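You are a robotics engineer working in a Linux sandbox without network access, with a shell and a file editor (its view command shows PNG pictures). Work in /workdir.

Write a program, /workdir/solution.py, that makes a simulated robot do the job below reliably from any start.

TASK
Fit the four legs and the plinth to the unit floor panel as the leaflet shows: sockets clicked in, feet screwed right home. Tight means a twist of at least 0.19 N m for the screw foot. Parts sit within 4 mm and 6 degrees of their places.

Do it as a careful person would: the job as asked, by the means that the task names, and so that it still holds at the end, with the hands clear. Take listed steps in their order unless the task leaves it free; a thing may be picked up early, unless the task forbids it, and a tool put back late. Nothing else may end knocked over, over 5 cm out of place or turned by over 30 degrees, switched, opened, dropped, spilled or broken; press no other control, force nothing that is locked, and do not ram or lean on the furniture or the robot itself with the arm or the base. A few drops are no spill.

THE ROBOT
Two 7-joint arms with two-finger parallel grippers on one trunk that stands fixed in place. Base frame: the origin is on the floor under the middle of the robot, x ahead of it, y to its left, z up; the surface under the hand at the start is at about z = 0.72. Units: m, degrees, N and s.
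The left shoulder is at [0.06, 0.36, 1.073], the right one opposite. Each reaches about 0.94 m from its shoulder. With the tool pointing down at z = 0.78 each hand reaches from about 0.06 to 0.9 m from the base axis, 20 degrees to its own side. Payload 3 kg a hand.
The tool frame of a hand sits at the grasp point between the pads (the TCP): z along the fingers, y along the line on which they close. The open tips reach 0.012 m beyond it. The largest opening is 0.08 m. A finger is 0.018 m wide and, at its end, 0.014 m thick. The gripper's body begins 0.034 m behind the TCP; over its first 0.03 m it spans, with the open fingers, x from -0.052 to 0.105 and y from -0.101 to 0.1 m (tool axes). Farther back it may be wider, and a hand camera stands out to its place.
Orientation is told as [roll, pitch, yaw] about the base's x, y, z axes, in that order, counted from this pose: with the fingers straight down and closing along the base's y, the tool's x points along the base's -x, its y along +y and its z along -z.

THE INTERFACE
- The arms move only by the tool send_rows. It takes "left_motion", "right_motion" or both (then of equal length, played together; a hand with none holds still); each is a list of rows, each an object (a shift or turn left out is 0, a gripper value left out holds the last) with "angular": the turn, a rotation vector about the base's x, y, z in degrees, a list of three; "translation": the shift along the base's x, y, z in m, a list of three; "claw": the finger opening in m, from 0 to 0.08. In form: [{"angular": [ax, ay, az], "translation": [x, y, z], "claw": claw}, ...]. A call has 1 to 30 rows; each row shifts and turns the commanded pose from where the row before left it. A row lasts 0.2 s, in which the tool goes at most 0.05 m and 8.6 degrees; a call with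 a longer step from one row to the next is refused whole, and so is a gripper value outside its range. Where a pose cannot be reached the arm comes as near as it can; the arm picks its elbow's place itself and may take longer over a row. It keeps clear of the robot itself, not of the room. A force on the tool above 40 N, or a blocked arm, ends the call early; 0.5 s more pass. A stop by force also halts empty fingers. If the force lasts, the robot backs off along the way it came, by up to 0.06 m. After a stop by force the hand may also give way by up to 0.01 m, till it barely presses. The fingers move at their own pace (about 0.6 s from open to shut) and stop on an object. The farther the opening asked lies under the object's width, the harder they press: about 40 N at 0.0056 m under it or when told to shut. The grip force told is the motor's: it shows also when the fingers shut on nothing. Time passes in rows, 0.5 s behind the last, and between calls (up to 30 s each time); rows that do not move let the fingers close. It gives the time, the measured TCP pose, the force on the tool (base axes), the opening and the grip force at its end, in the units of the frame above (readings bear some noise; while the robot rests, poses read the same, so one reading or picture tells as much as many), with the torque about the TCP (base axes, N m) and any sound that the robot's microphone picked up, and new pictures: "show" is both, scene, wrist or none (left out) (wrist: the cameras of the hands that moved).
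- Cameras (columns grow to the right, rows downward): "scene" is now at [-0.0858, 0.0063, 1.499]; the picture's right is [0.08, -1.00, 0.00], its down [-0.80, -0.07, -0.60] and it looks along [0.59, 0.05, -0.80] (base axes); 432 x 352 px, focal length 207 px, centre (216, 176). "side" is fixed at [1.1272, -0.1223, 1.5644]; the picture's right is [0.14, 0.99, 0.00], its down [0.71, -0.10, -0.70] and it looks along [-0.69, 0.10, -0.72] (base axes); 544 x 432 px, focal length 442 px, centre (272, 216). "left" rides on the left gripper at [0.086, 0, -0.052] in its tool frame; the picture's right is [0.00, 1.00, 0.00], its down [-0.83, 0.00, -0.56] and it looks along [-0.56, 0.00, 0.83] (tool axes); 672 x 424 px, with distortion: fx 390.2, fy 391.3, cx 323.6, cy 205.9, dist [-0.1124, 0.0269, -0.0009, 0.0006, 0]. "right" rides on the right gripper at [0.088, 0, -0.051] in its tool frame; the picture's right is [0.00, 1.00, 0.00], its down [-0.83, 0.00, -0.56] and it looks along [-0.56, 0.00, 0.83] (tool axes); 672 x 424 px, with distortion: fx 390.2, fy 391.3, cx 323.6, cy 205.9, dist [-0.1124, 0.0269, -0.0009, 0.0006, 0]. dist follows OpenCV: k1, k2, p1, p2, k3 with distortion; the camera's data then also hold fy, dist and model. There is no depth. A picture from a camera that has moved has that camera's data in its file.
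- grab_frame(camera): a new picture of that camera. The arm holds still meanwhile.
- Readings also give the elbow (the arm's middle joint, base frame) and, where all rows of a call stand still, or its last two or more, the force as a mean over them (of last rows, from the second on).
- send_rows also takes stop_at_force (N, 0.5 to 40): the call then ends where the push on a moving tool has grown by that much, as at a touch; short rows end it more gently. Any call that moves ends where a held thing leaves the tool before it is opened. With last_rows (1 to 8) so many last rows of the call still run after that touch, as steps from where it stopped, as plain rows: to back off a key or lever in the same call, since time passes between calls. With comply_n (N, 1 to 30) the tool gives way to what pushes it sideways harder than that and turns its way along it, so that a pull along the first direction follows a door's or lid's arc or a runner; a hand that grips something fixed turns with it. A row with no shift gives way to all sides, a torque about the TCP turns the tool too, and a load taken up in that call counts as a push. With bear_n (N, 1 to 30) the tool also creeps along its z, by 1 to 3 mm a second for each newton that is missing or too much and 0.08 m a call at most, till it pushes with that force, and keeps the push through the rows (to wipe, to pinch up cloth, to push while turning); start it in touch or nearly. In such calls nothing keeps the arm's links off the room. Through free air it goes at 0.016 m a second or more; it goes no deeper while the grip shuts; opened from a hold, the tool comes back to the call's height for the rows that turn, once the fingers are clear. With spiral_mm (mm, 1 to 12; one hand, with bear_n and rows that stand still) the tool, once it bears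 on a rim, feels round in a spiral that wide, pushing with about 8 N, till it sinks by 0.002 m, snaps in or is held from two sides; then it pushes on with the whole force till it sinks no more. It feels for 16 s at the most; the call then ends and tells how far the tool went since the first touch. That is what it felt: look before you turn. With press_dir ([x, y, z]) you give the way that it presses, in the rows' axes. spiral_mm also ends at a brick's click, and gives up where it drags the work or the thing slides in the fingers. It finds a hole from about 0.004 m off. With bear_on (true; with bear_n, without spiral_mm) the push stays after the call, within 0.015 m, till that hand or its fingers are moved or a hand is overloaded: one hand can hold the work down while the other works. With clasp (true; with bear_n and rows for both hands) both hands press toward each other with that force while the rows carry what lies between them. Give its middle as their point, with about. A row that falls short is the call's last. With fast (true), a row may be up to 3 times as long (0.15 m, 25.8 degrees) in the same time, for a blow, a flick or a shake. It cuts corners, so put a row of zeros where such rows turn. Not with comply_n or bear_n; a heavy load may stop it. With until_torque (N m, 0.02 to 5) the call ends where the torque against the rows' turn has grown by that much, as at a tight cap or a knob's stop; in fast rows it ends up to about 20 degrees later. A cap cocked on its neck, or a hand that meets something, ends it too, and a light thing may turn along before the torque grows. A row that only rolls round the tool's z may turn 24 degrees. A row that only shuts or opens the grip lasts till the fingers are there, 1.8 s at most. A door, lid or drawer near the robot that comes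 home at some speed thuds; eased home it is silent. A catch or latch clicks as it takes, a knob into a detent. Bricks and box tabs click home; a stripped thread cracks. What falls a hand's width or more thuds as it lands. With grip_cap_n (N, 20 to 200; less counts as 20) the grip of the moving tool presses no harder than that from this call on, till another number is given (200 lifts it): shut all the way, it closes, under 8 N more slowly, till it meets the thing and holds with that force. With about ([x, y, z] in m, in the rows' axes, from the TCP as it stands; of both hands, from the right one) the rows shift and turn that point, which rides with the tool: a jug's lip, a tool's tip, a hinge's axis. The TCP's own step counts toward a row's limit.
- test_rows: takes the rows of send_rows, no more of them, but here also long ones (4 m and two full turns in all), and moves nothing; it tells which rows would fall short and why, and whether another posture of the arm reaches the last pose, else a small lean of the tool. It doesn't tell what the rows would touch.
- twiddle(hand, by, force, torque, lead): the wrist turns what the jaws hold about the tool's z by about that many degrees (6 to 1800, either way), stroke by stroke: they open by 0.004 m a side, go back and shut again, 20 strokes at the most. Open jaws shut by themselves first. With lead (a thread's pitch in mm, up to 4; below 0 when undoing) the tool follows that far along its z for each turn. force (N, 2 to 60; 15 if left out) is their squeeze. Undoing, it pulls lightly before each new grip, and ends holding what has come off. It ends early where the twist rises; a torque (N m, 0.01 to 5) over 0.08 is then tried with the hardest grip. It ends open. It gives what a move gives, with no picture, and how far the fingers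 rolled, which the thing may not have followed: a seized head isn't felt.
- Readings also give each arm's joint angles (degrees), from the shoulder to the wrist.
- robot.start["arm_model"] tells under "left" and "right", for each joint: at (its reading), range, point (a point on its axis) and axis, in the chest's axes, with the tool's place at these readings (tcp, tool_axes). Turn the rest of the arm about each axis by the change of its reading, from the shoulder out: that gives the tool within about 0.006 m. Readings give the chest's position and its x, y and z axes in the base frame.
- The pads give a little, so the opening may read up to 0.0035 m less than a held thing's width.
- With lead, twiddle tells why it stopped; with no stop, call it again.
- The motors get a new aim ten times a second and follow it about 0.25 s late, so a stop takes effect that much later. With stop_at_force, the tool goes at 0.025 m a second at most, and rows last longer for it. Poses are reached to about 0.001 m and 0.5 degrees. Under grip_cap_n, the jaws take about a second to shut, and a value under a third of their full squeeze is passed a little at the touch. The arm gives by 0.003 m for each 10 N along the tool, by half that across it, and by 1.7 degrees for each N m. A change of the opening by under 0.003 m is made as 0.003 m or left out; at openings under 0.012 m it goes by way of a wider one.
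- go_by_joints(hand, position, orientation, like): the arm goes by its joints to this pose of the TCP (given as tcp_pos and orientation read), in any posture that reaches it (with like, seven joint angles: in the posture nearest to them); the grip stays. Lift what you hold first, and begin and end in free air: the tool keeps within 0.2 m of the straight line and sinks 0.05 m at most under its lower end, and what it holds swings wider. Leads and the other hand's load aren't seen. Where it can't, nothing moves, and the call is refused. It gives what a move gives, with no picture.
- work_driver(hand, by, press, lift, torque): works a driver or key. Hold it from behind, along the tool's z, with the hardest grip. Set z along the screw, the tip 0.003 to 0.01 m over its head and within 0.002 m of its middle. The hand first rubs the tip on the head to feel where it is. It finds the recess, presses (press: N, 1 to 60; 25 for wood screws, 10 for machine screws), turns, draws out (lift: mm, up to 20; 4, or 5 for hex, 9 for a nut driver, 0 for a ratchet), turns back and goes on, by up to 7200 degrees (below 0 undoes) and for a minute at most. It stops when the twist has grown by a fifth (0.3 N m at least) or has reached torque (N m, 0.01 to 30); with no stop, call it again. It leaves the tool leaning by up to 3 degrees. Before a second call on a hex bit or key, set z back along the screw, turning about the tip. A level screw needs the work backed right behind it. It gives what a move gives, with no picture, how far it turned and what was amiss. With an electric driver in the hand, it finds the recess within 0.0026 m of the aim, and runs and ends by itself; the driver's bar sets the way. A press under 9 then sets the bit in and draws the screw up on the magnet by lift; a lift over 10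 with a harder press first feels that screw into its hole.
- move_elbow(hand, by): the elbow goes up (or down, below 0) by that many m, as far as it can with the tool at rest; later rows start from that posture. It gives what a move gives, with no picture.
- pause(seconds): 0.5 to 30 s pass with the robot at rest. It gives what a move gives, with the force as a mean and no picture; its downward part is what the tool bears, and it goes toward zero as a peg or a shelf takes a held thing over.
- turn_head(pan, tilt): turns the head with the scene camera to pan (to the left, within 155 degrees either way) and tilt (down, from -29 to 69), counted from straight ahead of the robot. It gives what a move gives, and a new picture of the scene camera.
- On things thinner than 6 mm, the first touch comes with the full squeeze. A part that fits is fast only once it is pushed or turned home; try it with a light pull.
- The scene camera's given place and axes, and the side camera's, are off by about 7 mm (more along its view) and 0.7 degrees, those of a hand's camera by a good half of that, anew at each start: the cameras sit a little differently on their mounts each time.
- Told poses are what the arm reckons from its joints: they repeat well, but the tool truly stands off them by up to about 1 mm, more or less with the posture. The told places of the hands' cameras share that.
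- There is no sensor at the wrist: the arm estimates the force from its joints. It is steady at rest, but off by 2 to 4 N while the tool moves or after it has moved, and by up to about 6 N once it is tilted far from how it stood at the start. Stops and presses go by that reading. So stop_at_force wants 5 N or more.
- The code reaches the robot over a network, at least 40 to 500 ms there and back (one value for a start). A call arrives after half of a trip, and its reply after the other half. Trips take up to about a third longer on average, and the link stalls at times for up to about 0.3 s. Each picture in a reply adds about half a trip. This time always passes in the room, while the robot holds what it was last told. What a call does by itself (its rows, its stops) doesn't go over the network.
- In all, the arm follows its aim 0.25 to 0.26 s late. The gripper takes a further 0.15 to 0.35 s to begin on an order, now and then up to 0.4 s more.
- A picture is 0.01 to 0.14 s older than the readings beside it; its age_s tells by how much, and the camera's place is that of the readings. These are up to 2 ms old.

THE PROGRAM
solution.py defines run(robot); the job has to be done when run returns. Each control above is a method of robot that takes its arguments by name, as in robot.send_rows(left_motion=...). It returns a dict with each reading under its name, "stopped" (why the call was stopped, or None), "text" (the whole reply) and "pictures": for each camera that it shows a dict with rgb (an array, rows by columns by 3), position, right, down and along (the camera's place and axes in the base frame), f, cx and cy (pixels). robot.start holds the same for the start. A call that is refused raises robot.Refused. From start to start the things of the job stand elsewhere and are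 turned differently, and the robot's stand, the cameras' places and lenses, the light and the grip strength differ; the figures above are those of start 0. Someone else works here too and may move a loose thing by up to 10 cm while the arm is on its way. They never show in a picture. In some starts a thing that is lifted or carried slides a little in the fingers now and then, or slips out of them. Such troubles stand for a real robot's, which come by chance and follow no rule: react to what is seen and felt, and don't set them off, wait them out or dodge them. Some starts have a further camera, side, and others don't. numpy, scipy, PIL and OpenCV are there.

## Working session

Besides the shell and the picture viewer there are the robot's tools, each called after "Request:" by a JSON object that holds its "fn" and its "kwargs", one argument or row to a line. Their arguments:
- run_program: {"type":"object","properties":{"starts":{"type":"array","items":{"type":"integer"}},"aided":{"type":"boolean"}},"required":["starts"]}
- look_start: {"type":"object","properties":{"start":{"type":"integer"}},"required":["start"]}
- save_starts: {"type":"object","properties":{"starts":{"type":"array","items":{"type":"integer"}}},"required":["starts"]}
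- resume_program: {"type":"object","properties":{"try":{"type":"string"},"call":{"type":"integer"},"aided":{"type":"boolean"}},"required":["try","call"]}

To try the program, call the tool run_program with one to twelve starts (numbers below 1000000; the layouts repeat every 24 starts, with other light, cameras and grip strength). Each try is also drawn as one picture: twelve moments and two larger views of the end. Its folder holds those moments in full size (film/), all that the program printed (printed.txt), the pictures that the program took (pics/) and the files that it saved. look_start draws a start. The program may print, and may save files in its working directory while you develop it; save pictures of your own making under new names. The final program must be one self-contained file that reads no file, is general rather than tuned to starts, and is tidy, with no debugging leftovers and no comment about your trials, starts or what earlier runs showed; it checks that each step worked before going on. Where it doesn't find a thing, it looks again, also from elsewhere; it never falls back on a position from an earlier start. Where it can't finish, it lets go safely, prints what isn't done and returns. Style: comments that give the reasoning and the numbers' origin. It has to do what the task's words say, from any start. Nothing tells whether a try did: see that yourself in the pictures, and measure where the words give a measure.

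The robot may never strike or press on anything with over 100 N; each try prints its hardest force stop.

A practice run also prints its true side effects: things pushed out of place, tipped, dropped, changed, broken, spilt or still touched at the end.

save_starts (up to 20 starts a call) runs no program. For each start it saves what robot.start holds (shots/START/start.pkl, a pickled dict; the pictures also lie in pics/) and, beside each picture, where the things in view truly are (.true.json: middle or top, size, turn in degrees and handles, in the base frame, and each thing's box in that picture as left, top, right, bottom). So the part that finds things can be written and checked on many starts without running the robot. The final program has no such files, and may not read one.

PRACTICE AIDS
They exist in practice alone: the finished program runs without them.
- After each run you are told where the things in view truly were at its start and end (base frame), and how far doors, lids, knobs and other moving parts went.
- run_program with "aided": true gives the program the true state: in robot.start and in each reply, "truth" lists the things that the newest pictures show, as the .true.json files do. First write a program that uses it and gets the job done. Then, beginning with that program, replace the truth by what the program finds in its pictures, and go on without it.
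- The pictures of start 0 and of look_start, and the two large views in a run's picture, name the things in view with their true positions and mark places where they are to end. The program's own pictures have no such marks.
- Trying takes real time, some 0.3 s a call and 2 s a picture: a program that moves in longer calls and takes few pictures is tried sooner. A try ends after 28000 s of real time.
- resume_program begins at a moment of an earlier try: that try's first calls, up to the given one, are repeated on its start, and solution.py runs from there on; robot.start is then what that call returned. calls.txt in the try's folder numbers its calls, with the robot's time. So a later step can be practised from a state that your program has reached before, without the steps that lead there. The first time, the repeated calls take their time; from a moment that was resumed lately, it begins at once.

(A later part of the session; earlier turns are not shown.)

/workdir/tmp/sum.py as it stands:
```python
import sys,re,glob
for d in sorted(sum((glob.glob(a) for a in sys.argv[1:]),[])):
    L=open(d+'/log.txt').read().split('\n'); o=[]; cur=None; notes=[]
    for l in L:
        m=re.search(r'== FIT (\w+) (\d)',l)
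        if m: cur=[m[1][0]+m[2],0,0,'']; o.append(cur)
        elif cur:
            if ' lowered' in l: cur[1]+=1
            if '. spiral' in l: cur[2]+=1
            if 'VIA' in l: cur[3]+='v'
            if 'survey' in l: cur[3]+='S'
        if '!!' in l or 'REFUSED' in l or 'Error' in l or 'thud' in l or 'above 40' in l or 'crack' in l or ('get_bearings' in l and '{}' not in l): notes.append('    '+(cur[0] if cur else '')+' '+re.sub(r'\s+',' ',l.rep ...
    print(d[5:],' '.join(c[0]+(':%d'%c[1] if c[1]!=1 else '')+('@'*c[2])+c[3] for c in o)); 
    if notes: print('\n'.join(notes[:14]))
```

Request:
{"fn": "run_program", "kwargs": {
  "starts": [55,56,57,58,59,60,61,62,63,64,65,66]
}}

```text
start 55: the program ran to its end; ended at 1949 s after 793 calls; force stops 1, the hardest at 40 N; side effects: legs socket0 on the floor; picture: runs/022_start55/film.png
truly, at the start (base frame, m): leg tube middle [0.433, -0.098, 0.791], turned -90.0 degrees; leg tube middle [0.508, -0.098, 0.791], turned -90.0 degrees; leg tube middle [0.376, -0.088, 0.791], turned 117.0 degrees; leg tube middle [0.79, -0.047, 0.734], turned 100.0 degrees; plinth clip middle [0.675, 0.575, 0.745], turned 136.0 degrees; plinth clip middle [0.679, 0.499, 0.745], turned -85.0 degrees; plinth board middle [0.538, -0.252, 0.804], turned -90.0 degrees; leg socket middle [0.39, 0.675, 0.745], turned 104.0 degrees; screw foot middle [0.408, -0.175, 0.762], turned -90.0 degrees; leg socket middle [0.428, 0.482, 0.757], turned -90.0 degrees; screw foot middle [0.49, -0.175, 0.762], turned -90.0 degrees; leg socket middle [0.538, 0.577, 0.757], turned -90.0 degrees; screw foot middle [0.582, -0.096, 0.76], turned 157.0 degrees; leg socket middle [0.538, 0.482, 0.757], turned -90.0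 degrees; screw foot middle [0.654, -0.175, 0.762], turned -90.0 degrees; unit floor panel middle [0.523, 0.187, 0.744], turned -90.0 degrees
truly, at the end (base frame, m): leg tube middle [0.41, -0.089, 0.776], turned -90.0 degrees; leg tube middle [0.479, -0.053, 0.791], turned -90.0 degrees; leg tube middle [0.343, -0.045, 0.791], turned 105.0 degrees; leg tube middle [0.79, -0.047, 0.734], turned 100.0 degrees; plinth clip middle [0.644, 0.621, 0.745], turned 136.0 degrees; plinth clip middle [0.65, 0.543, 0.745], turned -84.0 degrees; plinth board middle [0.511, -0.208, 0.804], turned -90.0 degrees; leg socket middle [0.287, 1.166, 0.025], turned -70.0 degrees; screw foot middle [0.379, -0.133, 0.762], turned -99.0 degrees; leg socket middle [0.398, 0.525, 0.757], turned -90.0 degrees; screw foot middle [0.462, -0.13, 0.762], turned -90.0 degrees; leg socket middle [0.508, 0.621, 0.757], turned -90.0 degrees; screw foot middle [0.553, -0.036, 0.767], turned -168.0 degrees; leg socket middle [0.523, 0.201, 0.779], turned -91.0 degrees; screw foot middle [0.625, -0.129, 0.762], turned -90.0 degrees
truly, parts that move: vice handle turns from 0 (shut) to 5040 (open) degrees: 1440 at the start, 1440 to 1440 on the way, 1440 at the end
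fitted 0 calls 793 t 1949 real 3287 cpu 101

start 56: the program ran to its end; ended at 1340 s after 643 calls; force stops 0; side effects: none; picture: runs/022_start56/film.png
truly, at the start (base frame, m): leg tube middle [0.463, -0.209, 0.791], turned -89.0 degrees; leg tube middle [0.879, -0.178, 0.734], turned 84.0 degrees; leg tube middle [0.683, -0.198, 0.791], turned -90.0 degrees; leg tube middle [0.758, -0.198, 0.791], turned -90.0 degrees; plinth clip middle [0.789, 0.49, 0.745], turned -129.0 degrees; plinth clip middle [0.725, 0.368, 0.745], turned 64.0 degrees; plinth board middle [0.638, -0.352, 0.804], turned -90.0 degrees; leg socket middle [0.523, 0.567, 0.745], turned 98.0 degrees; screw foot middle [0.471, -0.278, 0.761], turned 92.0 degrees; leg socket middle [0.528, 0.382, 0.757], turned -90.0 degrees; screw foot middle [0.59, -0.275, 0.762], turned -90.0 degrees; leg socket middle [0.682, 0.531, 0.75], turned 13.0 degrees; screw foot middle [0.672, -0.275, 0.762], turned -90.0 degrees; leg socket middle [0.638, 0.382, 0.757], turned -90.0 degrees; screw foot middle [0.754, -0.275, 0.762], turned -90.0 degrees; unit floor panel middle [0.623, 0.087, 0.744], turned -90.0 degrees
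truly, at the end (base frame, m): leg tube middle [0.706, 0.271, 0.814], turned -89.0 degrees; leg tube middle [0.542, -0.069, 0.814], turned -1.0 degrees; leg tube middle [0.542, 0.271, 0.814], turned -2.0 degrees; leg tube middle [0.706, -0.069, 0.814], turned -90.0 degrees; plinth clip middle [0.706, -0.078, 0.793], turned -92.0 degrees; plinth clip middle [0.542, -0.078, 0.793], turned -92.0 degrees; plinth board middle [0.622, -0.113, 0.822], turned -90.0 degrees; leg socket middle [0.542, 0.271, 0.763], turned -90.0 degrees; screw foot middle [0.706, 0.271, 0.867], turned 153.0 degrees; leg socket middle [0.542, -0.069, 0.763], turned -90.0 degrees; screw foot middle [0.543, -0.069, 0.868], turned -55.0 degrees; leg socket middle [0.706, 0.271, 0.762], turned -90.0 degrees; screw foot middle [0.706, -0.069, 0.867], turned -59.0 degrees; leg socket middle [0.706, -0.069, 0.762], turned -90.0 degrees; screw foot middle [0.542, 0.271, 0.867], turned 5.0 degrees
truly, parts that move: vice handle turns from 0 (shut) to 5040 (open) degrees: 1440 at the start, 1440 to 1440 on the way, 1440 at the end
fitted 15 calls 643 t 1340 real 1580 cpu 81

start 57: the program ran to its end; ended at 1084 s after 541 calls; force stops 0; side effects: none; picture: runs/022_start57/film.png
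truly, at the start (base frame, m): leg tube middle [0.533, -0.098, 0.791], turned -90.0 degrees; leg tube middle [0.608, -0.098, 0.791], turned -90.0 degrees; leg tube middle [0.683, -0.098, 0.791], turned -90.0 degrees; leg tube middle [0.873, -0.061, 0.734], turned -139.0 degrees; plinth clip middle [0.804, 0.632, 0.738], turned -41.0 degrees; plinth clip middle [0.752, 0.498, 0.745], turned -93.0 degrees; plinth board middle [0.638, -0.252, 0.804], turned -90.0 degrees; leg socket middle [0.528, 0.577, 0.757], turned -90.0 degrees; screw foot middle [0.462, -0.128, 0.76], turned -48.0 degrees; leg socket middle [0.528, 0.482, 0.757], turned -90.0 degrees; screw foot middle [0.59, -0.175, 0.762], turned -90.0 degrees; leg socket middle [0.708, 0.593, 0.755], turned 153.0 degrees; screw foot middle [0.672, -0.175, 0.762], turned -90.0 degrees; leg socket middle [0.638, 0.482, 0.757], turned -90.0 degrees; screw foot middle [0.754, -0.175, 0.762], turned -90.0 degrees; unit floor panel middle [0.623, 0.187, 0.744], turned -90.0 degrees
truly, at the end (base frame, m): leg tube middle [0.705, 0.372, 0.814], turned -90.0 degrees; leg tube middle [0.541, 0.372, 0.814], turned -90.0 degrees; leg tube middle [0.706, 0.032, 0.814], turned -89.0 degrees; leg tube middle [0.541, 0.032, 0.814], turned -89.0 degrees; plinth clip middle [0.541, 0.022, 0.793], turned -91.0 degrees; plinth clip middle [0.705, 0.022, 0.793], turned -91.0 degrees; plinth board middle [0.624, -0.013, 0.822], turned -90.0 degrees; leg socket middle [0.705, 0.372, 0.762], turned -90.0 degrees; screw foot middle [0.705, 0.372, 0.867], turned -77.0 degrees; leg socket middle [0.541, 0.032, 0.763], turned -90.0 degrees; screw foot middle [0.541, 0.372, 0.867], turned -24.0 degrees; leg socket middle [0.541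, 0.372, 0.762], turned 90.0 degrees; screw foot middle [0.542, 0.032, 0.867], turned -70.0 degrees; leg socket middle [0.705, 0.032, 0.763], turned -90.0 degrees; screw foot middle [0.706, 0.032, 0.867], turned -76.0 degrees
truly, parts that move: vice handle turns from 0 (shut) to 5040 (open) degrees: 1440 at the start, 1440 to 1440 on the way, 1440 at the end
fitted 15 calls 541 t 1084 real 1318 cpu 55

start 58: the program ran to its end; ended at 1100 s after 573 calls; force stops 0; side effects: none; picture: runs/022_start58/film.png
truly, at the start (base frame, m): leg tube middle [0.533, -0.198, 0.791], turned -90.0 degrees; leg tube middle [0.489, -0.179, 0.791], turned -83.0 degrees; leg tube middle [0.683, -0.198, 0.791], turned -90.0 degrees; leg tube middle [0.758, -0.198, 0.791], turned -90.0 degrees; plinth clip middle [0.746, 0.477, 0.745], turned -90.0 degrees; plinth clip middle [0.799, 0.343, 0.745], turned 2.0 degrees; plinth board middle [0.638, -0.352, 0.804], turned -90.0 degrees; leg socket middle [0.528, 0.477, 0.757], turned -90.0 degrees; screw foot middle [0.466, -0.249, 0.76], turned -87.0 degrees; leg socket middle [0.528, 0.382, 0.757], turned -90.0 degrees; screw foot middle [0.59, -0.275, 0.762], turned -90.0 degrees; leg socket middle [0.638, 0.477, 0.757], turned -90.0 degrees; screw foot middle [0.672, -0.275, 0.762], turned -90.0 degrees; leg socket middle [0.638, 0.382, 0.757], turned -90.0 degrees; screw foot middle [0.754, -0.275, 0.762], turned -90.0 degrees; unit floor panel middle [0.623, 0.087, 0.744], turned -90.0 degrees
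truly, at the end (base frame, m): leg tube middle [0.542, 0.271, 0.814], turned -91.0 degrees; leg tube middle [0.706, 0.271, 0.814], turned -89.0 degrees; leg tube middle [0.706, -0.069, 0.814], turned -89.0 degrees; leg tube middle [0.542, -0.069, 0.814], turned -90.0 degrees; plinth clip middle [0.706, -0.078, 0.793], turned -91.0 degrees; plinth clip middle [0.542, -0.078, 0.793], turned -91.0 degrees; plinth board middle [0.624, -0.112, 0.822], turned -90.0 degrees; leg socket middle [0.542, 0.271, 0.762], turned -90.0 degrees; screw foot middle [0.706, 0.271, 0.867], turned -112.0 degrees; leg socket middle [0.706, 0.271, 0.763], turned -90.0 degrees; screw foot middle [0.542, -0.069, 0.867], turned -56.0 degrees; leg socket middle [0.706, -0.069, 0.763], turned -90.0 degrees; screw foot middle [0.706, -0.069, 0.867], turned -75.0 degrees; leg socket middle [0.542, -0.069, 0.763], turned -90.0 degrees; screw foot middle [0.542, 0.271, 0.867], turned 10.0 degrees
truly, parts that move: vice handle turns from 0 (shut) to 5040 (open) degrees: 1440 at the start, 1440 to 1440 on the way, 1440 at the end
fitted 15 calls 573 t 1100 real 1304 cpu 50

start 59: the program ran to its end; ended at 1027 s after 568 calls; force stops 0; side effects: none; picture: runs/022_start59/film.png
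truly, at the start (base frame, m): leg tube middle [0.333, -0.198, 0.791], turned -90.0 degrees; leg tube middle [0.408, -0.198, 0.791], turned -90.0 degrees; leg tube middle [0.483, -0.198, 0.791], turned -90.0 degrees; leg tube middle [0.691, -0.261, 0.734], turned -168.0 degrees; plinth clip middle [0.595, 0.487, 0.745], turned 46.0 degrees; plinth clip middle [0.591, 0.405, 0.745], turned -13.0 degrees; plinth board middle [0.438, -0.352, 0.804], turned -90.0 degrees; leg socket middle [0.328, 0.477, 0.757], turned -90.0 degrees; screw foot middle [0.308, -0.275, 0.762], turned -90.0 degrees; leg socket middle [0.328, 0.382, 0.757], turned -90.0 degrees; screw foot middle [0.39, -0.275, 0.762], turned -90.0 degrees; leg socket middle [0.421, 0.547, 0.748], turned 179.0 degrees; screw foot middle [0.472, -0.275, 0.762], turned -90.0 degrees; leg socket middle [0.438, 0.382, 0.757], turned -90.0 degrees; screw foot middle [0.554, -0.275, 0.762], turned -90.0 degrees; unit floor panel middle [0.423, 0.087, 0.744], turned -90.0 degrees
truly, at the end (base frame, m): leg tube middle [0.506, -0.068, 0.814], turned -89.0 degrees; leg tube middle [0.506, 0.272, 0.814], turned -90.0 degrees; leg tube middle [0.342, 0.272, 0.814], turned -89.0 degrees; leg tube middle [0.342, -0.068, 0.814], turned -90.0 degrees; plinth clip middle [0.341, -0.077, 0.793], turned -91.0 degrees; plinth clip middle [0.505, -0.077, 0.793], turned -91.0 degrees; plinth board middle [0.423, -0.113, 0.822], turned -90.0 degrees; leg socket middle [0.342, 0.272, 0.763], turned 90.0 degrees; screw foot middle [0.506, 0.272, 0.867], turned -22.0 degrees; leg socket middle [0.506, 0.272, 0.763], turned -90.0 degrees; screw foot middle [0.506, -0.068, 0.867], turned -53.0 degrees; leg socket middle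 [0.342, -0.068, 0.762], turned 90.0 degrees; screw foot middle [0.342, -0.068, 0.867], turned -52.0 degrees; leg socket middle [0.506, -0.068, 0.762], turned -90.0 degrees; screw foot middle [0.341, 0.272, 0.867], turned 20.0 degrees
truly, parts that move: vice handle turns from 0 (shut) to 5040 (open) degrees: 1440 at the start, 1440 to 1440 on the way, 1440 at the end
fitted 15 calls 568 t 1027 real 1265 cpu 53

start 60: the program ran to its end; ended at 1416 s after 617 calls; force stops 0; side effects: none; picture: runs/022_start60/film.png
truly, at the start (base frame, m): leg tube middle [0.483, -0.198, 0.791], turned -90.0 degrees; leg tube middle [0.409, -0.209, 0.791], turned 22.0 degrees; leg tube middle [0.633, -0.198, 0.791], turned -90.0 degrees; leg tube middle [0.852, -0.125, 0.734], turned -95.0 degrees; plinth clip middle [0.696, 0.477, 0.745], turned -90.0 degrees; plinth clip middle [0.692, 0.403, 0.745], turned -90.0 degrees; plinth board middle [0.588, -0.352, 0.804], turned -90.0 degrees; leg socket middle [0.478, 0.477, 0.757], turned -90.0 degrees; screw foot middle [0.458, -0.275, 0.762], turned -90.0 degrees; leg socket middle [0.478, 0.382, 0.757], turned -90.0 degrees; screw foot middle [0.54, -0.275, 0.762], turned -90.0 degrees; leg socket middle [0.624, 0.559, 0.74], turned -98.0 degrees; screw foot middle [0.622, -0.275, 0.762], turned -90.0 degrees; leg socket middle [0.588, 0.382, 0.757], turned -90.0 degrees; screw foot middle [0.826, -0.225, 0.745], turned -130.0 degrees; unit floor panel middle [0.573, 0.087, 0.744], turned -90.0 degrees
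truly, at the end (base frame, m): leg tube middle [0.656, 0.271, 0.814], turned -89.0 degrees; leg tube middle [0.491, 0.272, 0.814], turned 91.0 degrees; leg tube middle [0.655, -0.069, 0.814], turned -90.0 degrees; leg tube middle [0.491, -0.068, 0.814], turned -90.0 degrees; plinth clip middle [0.491, -0.078, 0.793], turned -90.0 degrees; plinth clip middle [0.655, -0.078, 0.793], turned -90.0 degrees; plinth board middle [0.574, -0.114, 0.822], turned -90.0 degrees; leg socket middle [0.655, 0.271, 0.762], turned -90.0 degrees; screw foot middle [0.656, 0.271, 0.867], turned -35.0 degrees; leg socket middle [0.491, 0.272, 0.762], turned -90.0 degrees; screw foot middle [0.655, -0.069, 0.867], turned -79.0 degrees; leg socket middle [0.655, -0.069, 0.762], turned 90.0 degrees; screw foot middle [0.491, 0.272, 0.867], turned -3.0 degrees; leg socket middle [0.491, -0.068, 0.763], turned -90.0 degrees; screw foot middle [0.491, -0.068, 0.867], turned 40.0 degrees
truly, parts that move: vice handle turns from 0 (shut) to 5040 (open) degrees: 1440 at the start, 1440 to 1440 on the way, 1440 at the end
fitted 15 calls 617 t 1416 real 1584 cpu 79

start 61: the program ran to its end; ended at 1116 s after 595 calls; force stops 0; side effects: none; picture: runs/022_start61/film.png
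truly, at the start (base frame, m): leg tube middle [0.533, -0.198, 0.791], turned -90.0 degrees; leg tube middle [0.608, -0.198, 0.791], turned -90.0 degrees; leg tube middle [0.48, -0.205, 0.791], turned 72.0 degrees; leg tube middle [0.758, -0.198, 0.791], turned -90.0 degrees; plinth clip middle [0.802, 0.479, 0.744], turned 150.0 degrees; plinth clip middle [0.716, 0.451, 0.745], turned 19.0 degrees; plinth board middle [0.638, -0.352, 0.804], turned -90.0 degrees; leg socket middle [0.522, 0.539, 0.748], turned 126.0 degrees; screw foot middle [0.508, -0.275, 0.762], turned -90.0 degrees; leg socket middle [0.528, 0.382, 0.757], turned -90.0 degrees; screw foot middle [0.59, -0.275, 0.762], turned -90.0 degrees; leg socket middle [0.617, 0.58, 0.745], turned 119.0 degrees; screw foot middle [0.672, -0.275, 0.762], turned -90.0 degrees; leg socket middle [0.638, 0.382, 0.757], turned -90.0 degrees; screw foot middle [0.682, -0.193, 0.76], turned -77.0 degrees; unit floor panel middle [0.623, 0.087, 0.744], turned -90.0 degrees
truly, at the end (base frame, m): leg tube middle [0.541, 0.271, 0.814], turned -88.0 degrees; leg tube middle [0.541, -0.069, 0.814], turned -90.0 degrees; leg tube middle [0.706, 0.271, 0.814], turned 91.0 degrees; leg tube middle [0.705, -0.069, 0.814], turned -90.0 degrees; plinth clip middle [0.541, -0.079, 0.793], turned -91.0 degrees; plinth clip middle [0.705, -0.079, 0.793], turned -91.0 degrees; plinth board middle [0.623, -0.114, 0.822], turned -90.0 degrees; leg socket middle [0.705, 0.271, 0.763], turned 90.0 degrees; screw foot middle [0.706, 0.271, 0.867], turned -41.0 degrees; leg socket middle [0.541, -0.069, 0.763], turned -90.0 degrees; screw foot middle [0.705, -0.07, 0.867], turned -85.0 degrees; leg socket middle [0.541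, 0.271, 0.762], turned -90.0 degrees; screw foot middle [0.541, -0.069, 0.867], turned -69.0 degrees; leg socket middle [0.705, -0.069, 0.763], turned -90.0 degrees; screw foot middle [0.541, 0.271, 0.867], turned 25.0 degrees
truly, parts that move: vice handle turns from 0 (shut) to 5040 (open) degrees: 1440 at the start, 1440 to 1440 on the way, 1440 at the end
fitted 15 calls 595 t 1116 real 1391 cpu 60

start 62: the program ran to its end; ended at 1079 s after 629 calls; force stops 0; side effects: none; picture: runs/022_start62/film.png
truly, at the start (base frame, m): leg tube middle [0.428, -0.136, 0.791], turned 23.0 degrees; leg tube middle [0.558, -0.148, 0.791], turned -90.0 degrees; leg tube middle [0.633, -0.148, 0.791], turned -90.0 degrees; leg tube middle [0.708, -0.148, 0.791], turned -90.0 degrees; plinth clip middle [0.676, 0.57, 0.745], turned 51.0 degrees; plinth clip middle [0.727, 0.433, 0.745], turned 6.0 degrees; plinth board middle [0.588, -0.302, 0.804], turned -90.0 degrees; leg socket middle [0.478, 0.527, 0.757], turned -90.0 degrees; screw foot middle [0.458, -0.225, 0.762], turned -90.0 degrees; leg socket middle [0.478, 0.432, 0.757], turned -90.0 degrees; screw foot middle [0.54, -0.225, 0.762], turned -90.0 degrees; leg socket middle [0.58, 0.621, 0.745], turned -97.0 degrees; screw foot middle [0.622, -0.225, 0.762], turned -90.0 degrees; leg socket middle [0.588, 0.432, 0.757], turned -90.0 degrees; screw foot middle [0.704, -0.225, 0.762], turned -90.0 degrees; unit floor panel middle [0.573, 0.137, 0.744], turned -90.0 degrees
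truly, at the end (base frame, m): leg tube middle [0.656, 0.321, 0.814], turned 89.0 degrees; leg tube middle [0.492, 0.321, 0.814], turned -88.0 degrees; leg tube middle [0.492, -0.018, 0.814], turned -91.0 degrees; leg tube middle [0.655, -0.019, 0.814], turned -90.0 degrees; plinth clip middle [0.656, -0.028, 0.793], turned -91.0 degrees; plinth clip middle [0.492, -0.027, 0.793], turned -91.0 degrees; plinth board middle [0.572, -0.063, 0.822], turned -91.0 degrees; leg socket middle [0.492, -0.019, 0.763], turned -90.0 degrees; screw foot middle [0.656, 0.321, 0.867], turned -33.0 degrees; leg socket middle [0.656, 0.321, 0.762], turned -90.0 degrees; screw foot middle [0.492, 0.321, 0.867], turned -42.0 degrees; leg socket middle [0.492, 0.321, 0.762], turned 90.0 degrees; screw foot middle [0.492, -0.018, 0.867], turned -49.0 degrees; leg socket middle [0.656, -0.019, 0.762], turned -90.0 degrees; screw foot middle [0.655, -0.019, 0.867], turned -58.0 degrees
truly, parts that move: vice handle turns from 0 (shut) to 5040 (open) degrees: 1440 at the start, 1440 to 1440 on the way, 1440 at the end
fitted 15 calls 629 t 1079 real 1418 cpu 52

start 63: the program ran to its end; ended at 1222 s after 596 calls; force stops 0; side effects: none; picture: runs/022_start63/film.png
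truly, at the start (base frame, m): leg tube middle [0.483, -0.298, 0.791], turned -90.0 degrees; leg tube middle [0.558, -0.298, 0.791], turned -90.0 degrees; leg tube middle [0.633, -0.298, 0.791], turned -90.0 degrees; leg tube middle [0.411, -0.3, 0.791], turned -157.0 degrees; plinth clip middle [0.712, 0.416, 0.745], turned -113.0 degrees; plinth clip middle [0.685, 0.267, 0.745], turned 136.0 degrees; plinth board middle [0.588, -0.452, 0.804], turned -90.0 degrees; leg socket middle [0.478, 0.377, 0.757], turned -90.0 degrees; screw foot middle [0.409, -0.379, 0.76], turned -23.0 degrees; leg socket middle [0.478, 0.282, 0.757], turned -90.0 degrees; screw foot middle [0.54, -0.375, 0.762], turned -90.0 degrees; leg socket middle [0.608, 0.471, 0.745], turned 81.0 degrees; screw foot middle [0.622, -0.375, 0.762], turned -90.0 degrees; leg socket middle [0.588, 0.282, 0.757], turned -90.0 degrees; screw foot middle [0.704, -0.375, 0.762], turned -90.0 degrees; unit floor panel middle [0.573, -0.013, 0.744], turned -90.0 degrees
truly, at the end (base frame, m): leg tube middle [0.655, -0.168, 0.814], turned -91.0 degrees; leg tube middle [0.491, -0.168, 0.814], turned -91.0 degrees; leg tube middle [0.492, 0.172, 0.814], turned -89.0 degrees; leg tube middle [0.656, 0.171, 0.814], turned -89.0 degrees; plinth clip middle [0.655, -0.178, 0.793], turned -90.0 degrees; plinth clip middle [0.491, -0.178, 0.793], turned -89.0 degrees; plinth board middle [0.574, -0.212, 0.822], turned -90.0 degrees; leg socket middle [0.655, 0.171, 0.762], turned -90.0 degrees; screw foot middle [0.492, 0.172, 0.867], turned 30.0 degrees; leg socket middle [0.655, -0.169, 0.762], turned -90.0 degrees; screw foot middle [0.491, -0.168, 0.867], turned -68.0 degrees; leg socket middle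 [0.491, 0.172, 0.762], turned 90.0 degrees; screw foot middle [0.655, -0.168, 0.867], turned -62.0 degrees; leg socket middle [0.491, -0.168, 0.763], turned -90.0 degrees; screw foot middle [0.656, 0.171, 0.867], turned 95.0 degrees
truly, parts that move: vice handle turns from 0 (shut) to 5040 (open) degrees: 1440 at the start, 1440 to 1440 on the way, 1440 at the end
fitted 15 calls 596 t 1222 real 1524 cpu 68

start 64: the program ran to its end; ended at 991 s after 545 calls; force stops 0; side effects: none; picture: runs/022_start64/film.png
truly, at the start (base frame, m): leg tube middle [0.433, -0.198, 0.791], turned -90.0 degrees; leg tube middle [0.383, -0.198, 0.791], turned 179.0 degrees; leg tube middle [0.583, -0.198, 0.791], turned -90.0 degrees; leg tube middle [0.658, -0.198, 0.791], turned -90.0 degrees; plinth clip middle [0.655, 0.469, 0.745], turned 79.0 degrees; plinth clip middle [0.653, 0.368, 0.745], turned 47.0 degrees; plinth board middle [0.538, -0.352, 0.804], turned -90.0 degrees; leg socket middle [0.374, 0.553, 0.749], turned 123.0 degrees; screw foot middle [0.408, -0.275, 0.762], turned -90.0 degrees; leg socket middle [0.428, 0.382, 0.757], turned -90.0 degrees; screw foot middle [0.49, -0.275, 0.762], turned -90.0 degrees; leg socket middle [0.538, 0.477, 0.757], turned -90.0 degrees; screw foot middle [0.572, -0.275, 0.762], turned -90.0 degrees; leg socket middle [0.538, 0.382, 0.757], turned -90.0 degrees; screw foot middle [0.724, -0.276, 0.739], turned -62.0 degrees; unit legs leaflet middle [0.845, 0.166, 0.853], turned -91.0 degrees
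truly, at the end (base frame, m): leg tube middle [0.606, 0.272, 0.814], turned -92.0 degrees; leg tube middle [0.441, -0.069, 0.814], turned 180.0 degrees; leg tube middle [0.441, 0.272, 0.814], turned -88.0 degrees; leg tube middle [0.605, -0.069, 0.814], turned -92.0 degrees; plinth clip middle [0.441, -0.078, 0.793], turned -91.0 degrees; plinth clip middle [0.605, -0.078, 0.793], turned -91.0 degrees; plinth board middle [0.524, -0.112, 0.822], turned -90.0 degrees; leg socket middle [0.441, 0.272, 0.762], turned 90.0 degrees; screw foot middle [0.606, 0.272, 0.867], turned -11.0 degrees; leg socket middle [0.605, 0.271, 0.763], turned -90.0 degrees; screw foot middle [0.605, -0.069, 0.867], turned -68.0 degrees; leg socket middle [0.441, -0.068, 0.763], turned -90.0 degrees; screw foot middle [0.441, 0.272, 0.867], turned -53.0 degrees; leg socket middle [0.605, -0.069, 0.762], turned -90.0 degrees; screw foot middle [0.441, -0.069, 0.867], turned -138.0 degrees
truly, parts that move: vice handle turns from 0 (shut) to 5040 (open) degrees: 1440 at the start, 1440 to 1440 on the way, 1440 at the end
fitted 15 calls 545 t 991 real 1280 cpu 58

start 65: the program ran to its end; ended at 1075 s after 562 calls; force stops 0; side effects: none; picture: runs/022_start65/film.png
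truly, at the start (base frame, m): leg tube middle [0.433, -0.298, 0.791], turned -90.0 degrees; leg tube middle [0.387, -0.294, 0.791], turned 4.0 degrees; leg tube middle [0.583, -0.298, 0.791], turned -90.0 degrees; leg tube middle [0.658, -0.298, 0.791], turned -90.0 degrees; plinth clip middle [0.715, 0.365, 0.738], turned -91.0 degrees; plinth clip middle [0.689, 0.285, 0.745], turned 0.0 degrees; plinth board middle [0.538, -0.451, 0.804], turned -90.0 degrees; leg socket middle [0.428, 0.377, 0.757], turned -90.0 degrees; screw foot middle [0.408, -0.375, 0.762], turned -90.0 degrees; leg socket middle [0.428, 0.282, 0.757], turned -90.0 degrees; screw foot middle [0.49, -0.375, 0.762], turned -90.0 degrees; leg socket middle [0.557, 0.449, 0.748], turned 120.0 degrees; screw foot middle [0.572, -0.375, 0.762], turned -90.0 degrees; leg socket middle [0.538, 0.282, 0.757], turned -90.0 degrees; screw foot middle [0.69, -0.363, 0.761], turned -154.0 degrees; unit floor panel middle [0.523, -0.013, 0.744], turned -90.0 degrees
truly, at the end (base frame, m): leg tube middle [0.442, -0.169, 0.814], turned -89.0 degrees; leg tube middle [0.605, 0.172, 0.814], turned 0.0 degrees; leg tube middle [0.441, 0.172, 0.814], turned -89.0 degrees; leg tube middle [0.606, -0.168, 0.814], turned -89.0 degrees; plinth clip middle [0.606, -0.178, 0.793], turned -87.0 degrees; plinth clip middle [0.443, -0.178, 0.793], turned -88.0 degrees; plinth board middle [0.527, -0.213, 0.822], turned -89.0 degrees; leg socket middle [0.441, 0.171, 0.763], turned -90.0 degrees; screw foot middle [0.442, -0.169, 0.867], turned -76.0 degrees; leg socket middle [0.605, 0.172, 0.762], turned -90.0 degrees; screw foot middle [0.606, -0.168, 0.867], turned -58.0 degrees; leg socket middle [0.606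, -0.168, 0.763], turned -90.0 degrees; screw foot middle [0.442, 0.172, 0.868], turned -28.0 degrees; leg socket middle [0.442, -0.169, 0.762], turned -90.0 degrees; screw foot middle [0.605, 0.172, 0.867], turned -106.0 degrees
truly, parts that move: vice handle turns from 0 (shut) to 5040 (open) degrees: 1440 at the start, 1440 to 1440 on the way, 1440 at the end
fitted 15 calls 562 t 1075 real 1367 cpu 57

start 66: the program ran to its end; ended at 1124 s after 528 calls; force stops 0; side effects: none; picture: runs/022_start66/film.png
truly, at the start (base frame, m): leg tube middle [0.483, -0.148, 0.791], turned -90.0 degrees; leg tube middle [0.419, -0.138, 0.791], turned 20.0 degrees; leg tube middle [0.633, -0.148, 0.791], turned -90.0 degrees; leg tube middle [0.708, -0.148, 0.791], turned -90.0 degrees; plinth clip middle [0.709, 0.577, 0.745], turned 83.0 degrees; plinth clip middle [0.72, 0.419, 0.745], turned 61.0 degrees; plinth board middle [0.588, -0.302, 0.804], turned -90.0 degrees; leg socket middle [0.478, 0.527, 0.757], turned -90.0 degrees; screw foot middle [0.458, -0.225, 0.762], turned -90.0 degrees; leg socket middle [0.478, 0.432, 0.757], turned -90.0 degrees; screw foot middle [0.54, -0.225, 0.762], turned -90.0 degrees; leg socket middle [0.599, 0.587, 0.748], turned -126.0 degrees; screw foot middle [0.622, -0.225, 0.762], turned -90.0 degrees; leg socket middle [0.588, 0.432, 0.757], turned -90.0 degrees; screw foot middle [0.704, -0.225, 0.762], turned -90.0 degrees; unit floor panel middle [0.573, 0.137, 0.744], turned -90.0 degrees
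truly, at the end (base frame, m): leg tube middle [0.492, 0.322, 0.814], turned -90.0 degrees; leg tube middle [0.656, 0.321, 0.814], turned 89.0 degrees; leg tube middle [0.655, -0.019, 0.814], turned -90.0 degrees; leg tube middle [0.491, -0.019, 0.814], turned -91.0 degrees; plinth clip middle [0.655, -0.028, 0.793], turned -91.0 degrees; plinth clip middle [0.491, -0.028, 0.793], turned -91.0 degrees; plinth board middle [0.573, -0.062, 0.822], turned -90.0 degrees; leg socket middle [0.655, 0.321, 0.762], turned -90.0 degrees; screw foot middle [0.656, 0.321, 0.867], turned -24.0 degrees; leg socket middle [0.491, -0.019, 0.763], turned -90.0 degrees; screw foot middle [0.492, 0.322, 0.867], turned -90.0 degrees; leg socket middle [0.491, 0.321, 0.762], turned -90.0 degrees; screw foot middle [0.655, -0.019, 0.867], turned -72.0 degrees; leg socket middle [0.655, -0.019, 0.763], turned -90.0 degrees; screw foot middle [0.491, -0.019, 0.867], turned -63.0 degrees
truly, parts that move: vice handle turns from 0 (shut) to 5040 (open) degrees: 1440 at the start, 1440 to 1440 on the way, 1440 at the end
fitted 15 calls 528 t 1124 real 1342 cpu 51
```

```bash
cd /workdir; python3 tmp/sum.py 'runs/022*'; head -70 runs/022_start55/log.txt | cut -c1-190
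```

```text
022_start55 s0:52@@@@@@@@@@@@@@@@@@@@@@@@@@@@@@@@@@@@@@@@@@@@@@@@@
    s0  86 160s !! the socket did not click.
    s0  90 170s . go_by_joints the held thing left the tool; the commanded pose is now the measured one ['heard: thud']
    s0  90 170s !! the socket slipped in the left hand.
    s0  124 236s !! the socket does not go in.
    s0  166 304s !! the socket does not go in.
    s0  208 374s !! the socket does not go in.
    s0  250 442s !! the socket does not go in.
    s0  292 510s !! the socket does not go in.
    s0  334 581s !! the socket does not go in.
    s0  376 649s !! the socket does not go in.
    s0  477 931s !! the socket does not go in.
    s0  630 1429s !! the socket does not go in.
    s0  783 1926s !! the socket does not go in.
    s0  783 1926s !! Stopping: no socket could be fitted.
022_start56 s0@ s1@ s2 s3:2v t2@ t3@ t0@ t1:2v c0 c1 f2 f3 f0 f1 p0
    c0  288 635s REFUSED go_by_joints it found no way there; nothing moved
    c1  309 688s !! the fingers missed the clip.
    p0  643 1340s !! All parts are fitted.
022_start57 s0@ s1 s2@ s3@ t2 t3@ t0 t1:2v c0 c1 f2 f3 f0 f1 p0
    p0  541 1084s !! All parts are fitted.
022_start58 s0@ s1@ s2 s3 t2 t3@ t0 t1 c0 c1:2v f2 f3 f0 f1 p0
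    p0  573 1100s !! All parts are fitted.
022_start59 s0 s1 s2@ s3 t2 t3 t0@ t1 c0 c1 f2 f3 f0 f1 p0
      59 88s REFUSED go_by_joints it found no way there; nothing moved
      61 89s REFUSED go_by_joints it found no way there; nothing moved
      63 90s REFUSED go_by_joints it found no way there; nothing moved
    p0  568 1027s !! All parts are fitted.
022_start60 s0@ s1 s2 s3 t2@ t3 t0 t1:2v c0 c1:2 f2 f3 f0 f1:2v p0
    p0  617 1416s !! All parts are fitted.
022_start61 s0@ s1 s2 s3:2v t2 t3 t0@ t1 c0:2v c1 f2 f3 f0 f1 p0:2@@
    p0  595 1116s !! All parts are fitted.
022_start62 s0 s1@ s2 s3:2v t2 t3@ t0 t1@ c0 c1 f2 f3 f0 f1 p0
    p0  629 1079s !! All parts are fitted.
022_start63 s0@ s1@ s2 s3:2@v t2@ t3 t0 t1@ c0 c1 f2 f3 f0 f1 p0
    c1  280 609s REFUSED go_by_joints it found no way there; nothing moved
    p0  596 1222s !! All parts are fitted.
022_start64 s0 s1 s2@ s3 t2 t3@ t0 t1 c0 c1 f2 f3 f0 f1 p0
    c1  243 459s !! the clip is not where it was.
    p0  545 991s !! All parts are fitted.
022_start65 s0 s1@ s2 s3@ t2 t3 t0 t1 c0 c1 f2 f3 f0 f1 p0:2@@
    p0  562 1075s !! All parts are fitted.
022_start66 s0@ s1 s2 s3@ t2 t3 t0 t1 c0 c1 f2 f3 f0 f1 p0
    p0  528 1124s !! All parts are fitted.
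  65   89s    get_bearings missing {}
  65   89s == FIT socket 0 real 234
  65   89s   plan left direct from [ 15.4 295.3   3.3] tilt 0 tool 0/0 c2.1 w40
  69  127s    come_to socket q0.73 moved [0.2 0.1 1. ] [ 0.3 -0.1  0. ] 
  72  132s    homed True [ 0.4 -0.3  0.2] [ 0.2 -0.1  0.2]
  74  136s    taken w40.0
  76  138s    measure socket True q0.65 moved [0.5 0.1 0.4] [0.1 1.7 0. ] 
  76  138s    sight [0.1 0.  0.1] hold [ 1.6  0.1 36. ]
  79  142s    homed True [-0.1 -0.1  0.2] [ 0.1 -0.1  0.1]
  80  144s    lowered False [ 0.6 -0.1  9.7] [-0.   0.4 -0.3]
  81  153s     . spiral [' first touch: [0.0008, -0.0016, -0.0042]'] it sank and bears again, or is held from two sides; the comm 
  81  153s    let_in socket True 1 [ 1.1 -1.3  5.3] [ 0.8  0.7 -0.1]
  85  158s     . send_rows the force on the tool passed its limit at 40 N (the readings are from after the stop); the commanded pose is n 
  86  160s !! Trying again: the socket did not click.
  90  170s     . go_by_joints the held thing left the tool; the commanded pose is now the measured one ['heard: thud']
  90  170s !! Trying again: the socket slipped in the left hand.
 101  188s    look_round missing {}
 101  188s   plan right direct from [  29.1 -106.9   17.3] tilt 4 tool 4/0 c1.0 w40
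 106  211s    come_to socket q0.63 moved [0.  0.3 1.5] [-0.7 -0.3 -0.2] 
 109  217s    homed True [ 1.1 -0.4 -0. ] [ 0.   0.1 -0. ]
 111  221s    taken w40.0
 113  223s    measure socket True q0.50 moved [-0.5  0.7  0.7] [-0.4 -0.2 -0.2] 
 113  223s    sight [0.8 1.1 1. ] hold [-1.3  0.9 32.3]
 114  225s    let_in socket False 1 [-0.3  1.2 33.9] [0.3 0.1 0.4]
 116  227s    measure socket True q0.48 moved [ 0.7 -0.3 -0.1] [-0.   0.1  0.1] 
 116  227s    sight [-0.1  0.4  0.4] hold [-0.5  0.5 32.2]
 117  229s    let_in socket False 1 [ 0.8 -1.  34.3] [-0.3 -0.  -0.2]
 119  230s    measure socket True q0.50 moved [0.1 0.5 0.3] [-0.   0.1  0.2] 
 119  230s    sight [-0.   0.5  0.5] hold [-0.4  1.1 32.4]
 120  232s    let_in socket False 7 [-0.5  0.1 33.7] [0.  0.1 0.1]
 122  232s    measure socket True q0.53 moved [-0.5 -0.1 -0.4] [-0.1 -2.3 -0.1] 
 122  232s    sight [0.2 0.6 0.8] hold [-1.7  1.  32. ]
 123  234s    let_in socket False 10 [ 1.1  0.7 33.8] [0.7 0.1 0.1]
 124  236s !! Trying again: the socket does not go in.
 128  244s    measure socket True q0.40 moved [ 0.3 -0.1 -0.1] [0.3 1.8 0.2] 
 143  269s    look_round missing {}
 143  269s   plan right direct from [ 0.6 15.9 33. ] tilt 21 tool 6/15 c1.2 w40
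 148  280s    come_to socket q0.53 moved [-0.1  0.3  0.6] [-0.7 -0.1 -0.1] 
 151  286s    homed True [-0.1  0.5  0.3] [-0.  -0.1  0.3]
 153  290s    taken w40.0
 155  292s    measure socket True q0.39 moved [ 0.2  0.7 -0.3] [-0.3 -0.3  0.2] 
 155  292s    sight [-0.1 -0.1 -0. ] hold [-8.   0.8 32.2]
 156  294s    let_in socket False 1 [-0.   0.4 34. ] [ 0.   0.2 -0.2]
 158  296s    measure socket True q0.43 moved [ 0.3 -0.3 -0.1] [-0.   0.  -0.1] 
 158  296s    sight [-0.8 -0.4 -0.2] hold [-7.7  0.5 32.2]
 159  298s    let_in socket False 1 [ 1.2  0.4 34.4] [-0.   0.1  0.3]
 161  299s    measure socket True q0.40 moved [-0.2  0.1 -0. ] [-0.1  0.1 -0.1] 
 161  299s    sight [-0.7 -0.3 -0.1] hold [-8.   0.7 32.1]
 162  301s    let_in socket False 7 [ 0.4 -0.5 34.3] [-0.1  0.  -0.1]
 164  302s    measure socket True q0.40 moved [ 0.1 -0.  -0.1] [-0.  0.  0.] 
 164  302s    sight [-0.8 -0.3 -0.2] hold [-7.9  0.7 32. ]
 165  304s    let_in socket False 10 [ 0.8 -0.2 34.4] [-0.  -0.   0.3]
 166  304s !! Trying again: the socket does not go in.
 170  313s    measure socket True q0.40 moved [-0.2  0.3  0.1] [ 0.  -0.2  0.1] 
 185  340s    look_round missing {}
 185  340s   plan right direct from [-0.3 14.9 32.6] tilt 21 tool 6/15 c1.2 w40
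 190  350s    come_to socket q0.52 moved [-0.3  0.4  1.2] [-0.5 -0.2 -0.1] 
 193  355s    homed True [-0.2  0.7  0.4] [0.1 0.1 0.1]
 195  359s    taken w40.0
 197  361s    measure socket True q0.35 moved [-0.3  0.9 -1.3] [ 0.7 -1.5  1. ] 
 197  361s    sight [-0.3 -0.3 -0.1] hold [-9.   0.6 30.7]
 198  363s    let_in socket False 1 [ 0.7  2.  34.8] [ 0.4 -0.7 -0.3]
 200  365s    measure socket True q0.38 moved [-0.2 -0.3  1.4] [-1.   0.8 -1. ] 
 200  365s    sight [-0.9 -0.3 -0.2] hold [-8.9  0.7 32.3]
 201  367s    let_in socket False 1 [ 0.3 -0.2 33.5] [-0.6  0.5  0.6]
 203  368s    measure socket True q0.40 moved [ 0.  -0.2 -0.2] [0. 0. 0.] 
 203  368s    sight [-0.6 -0.2 -0.1] hold [-8.9  0.6 32.1]
 204  370s    let_in socket False 7 [-0.1 -0.1 33.6] [ 0.2  0.2 -0.3]
 206  371s    measure socket True q0.43 moved [-0.3  0.2  0.2] [-0.  -0.1  0. ] 
 206  371s    sight [-0.3  0.  -0.1] hold [-9.2  0.8 32.3]
```

View /workdir/runs/022_start55/film.png

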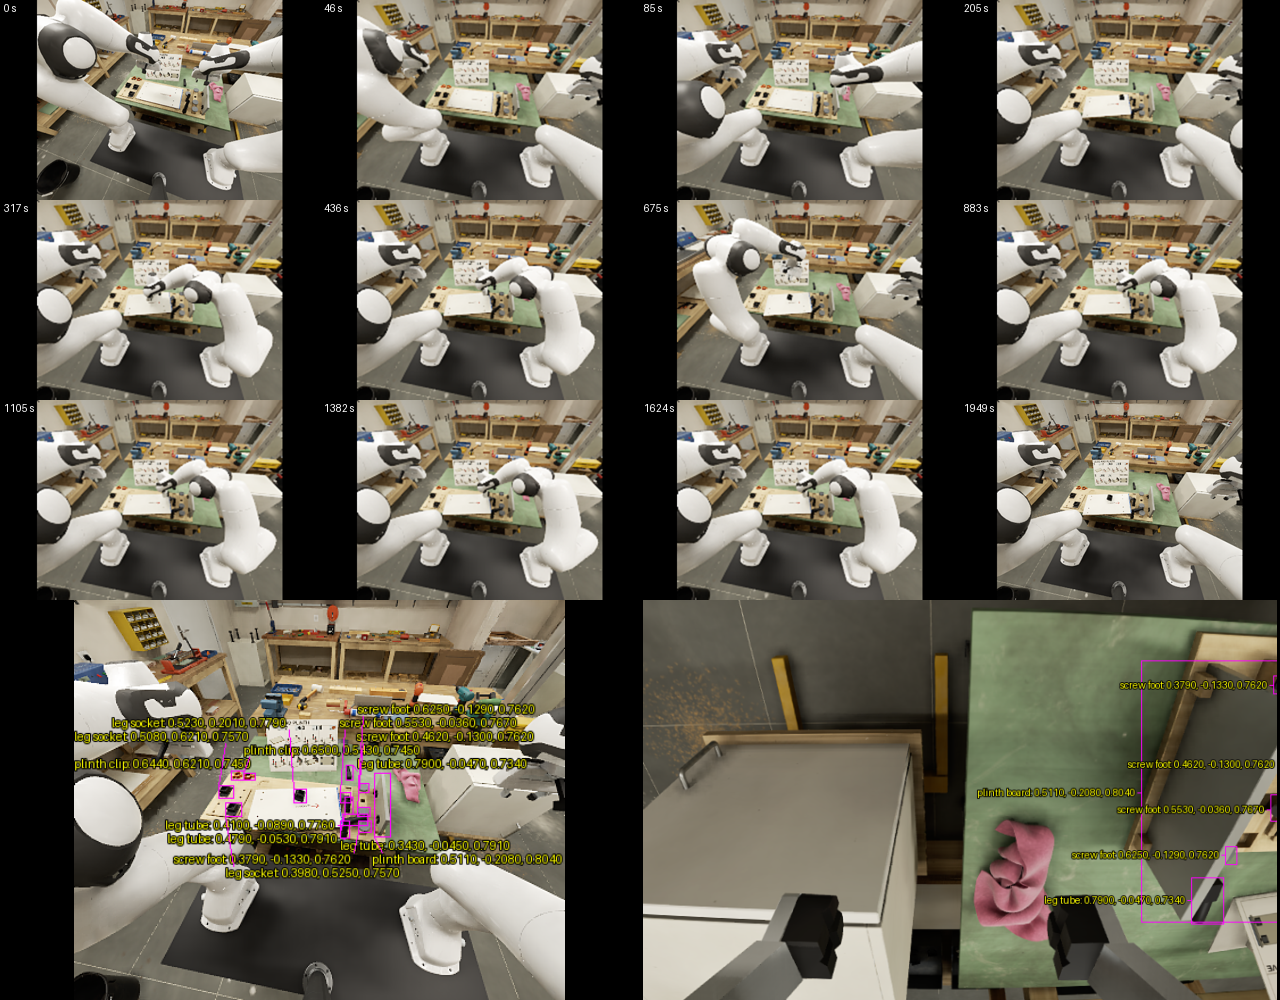

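```bash
cd /workdir; sed -n 76,92p runs/022_start55/calls.txt | cut -c1-420; ls runs/022_start55 | head -20; ls runs/022_start55/pics | head -50 | tr '\n' ' '
```

```text
76 138.5 s grab_frame
77 140.1 s send_rows
78 141.1 s send_rows
79 142.1 s send_rows
80 144.2 s send_rows
81 153.3 s send_rows
82 155.9 s send_rows
83 156.7 s send_rows
84 157.5 s send_rows
85 158.5 s send_rows
86 160.3 s send_rows
87 161.1 s send_rows
88 167.6 s send_rows
89 169.0 s send_rows
90 170.5 s go_by_joints
91 171.3 s send_rows
92 175.0 s go_by_joints
calls.txt
film
film.png
log.txt
pics
printed.txt
solution.py
state_socket0.pkl
v0069_come_to.pkl
v0076_measure.pkl
v0106_come_to.pkl
v0113_measure.pkl
v0116_measure.pkl
v0119_measure.pkl
v0122_measure.pkl
v0128_measure.pkl
v0148_come_to.pkl
v0155_measure.pkl
v0158_measure.pkl
v0161_measure.pkl
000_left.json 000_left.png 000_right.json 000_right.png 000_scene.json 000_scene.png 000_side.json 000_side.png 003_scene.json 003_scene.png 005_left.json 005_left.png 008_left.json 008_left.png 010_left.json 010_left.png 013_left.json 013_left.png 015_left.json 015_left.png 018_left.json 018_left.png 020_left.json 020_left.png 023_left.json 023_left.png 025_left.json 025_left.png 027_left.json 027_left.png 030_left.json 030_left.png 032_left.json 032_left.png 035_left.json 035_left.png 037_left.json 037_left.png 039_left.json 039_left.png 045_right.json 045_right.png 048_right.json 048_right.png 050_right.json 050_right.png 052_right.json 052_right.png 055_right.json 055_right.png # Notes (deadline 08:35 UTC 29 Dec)
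```

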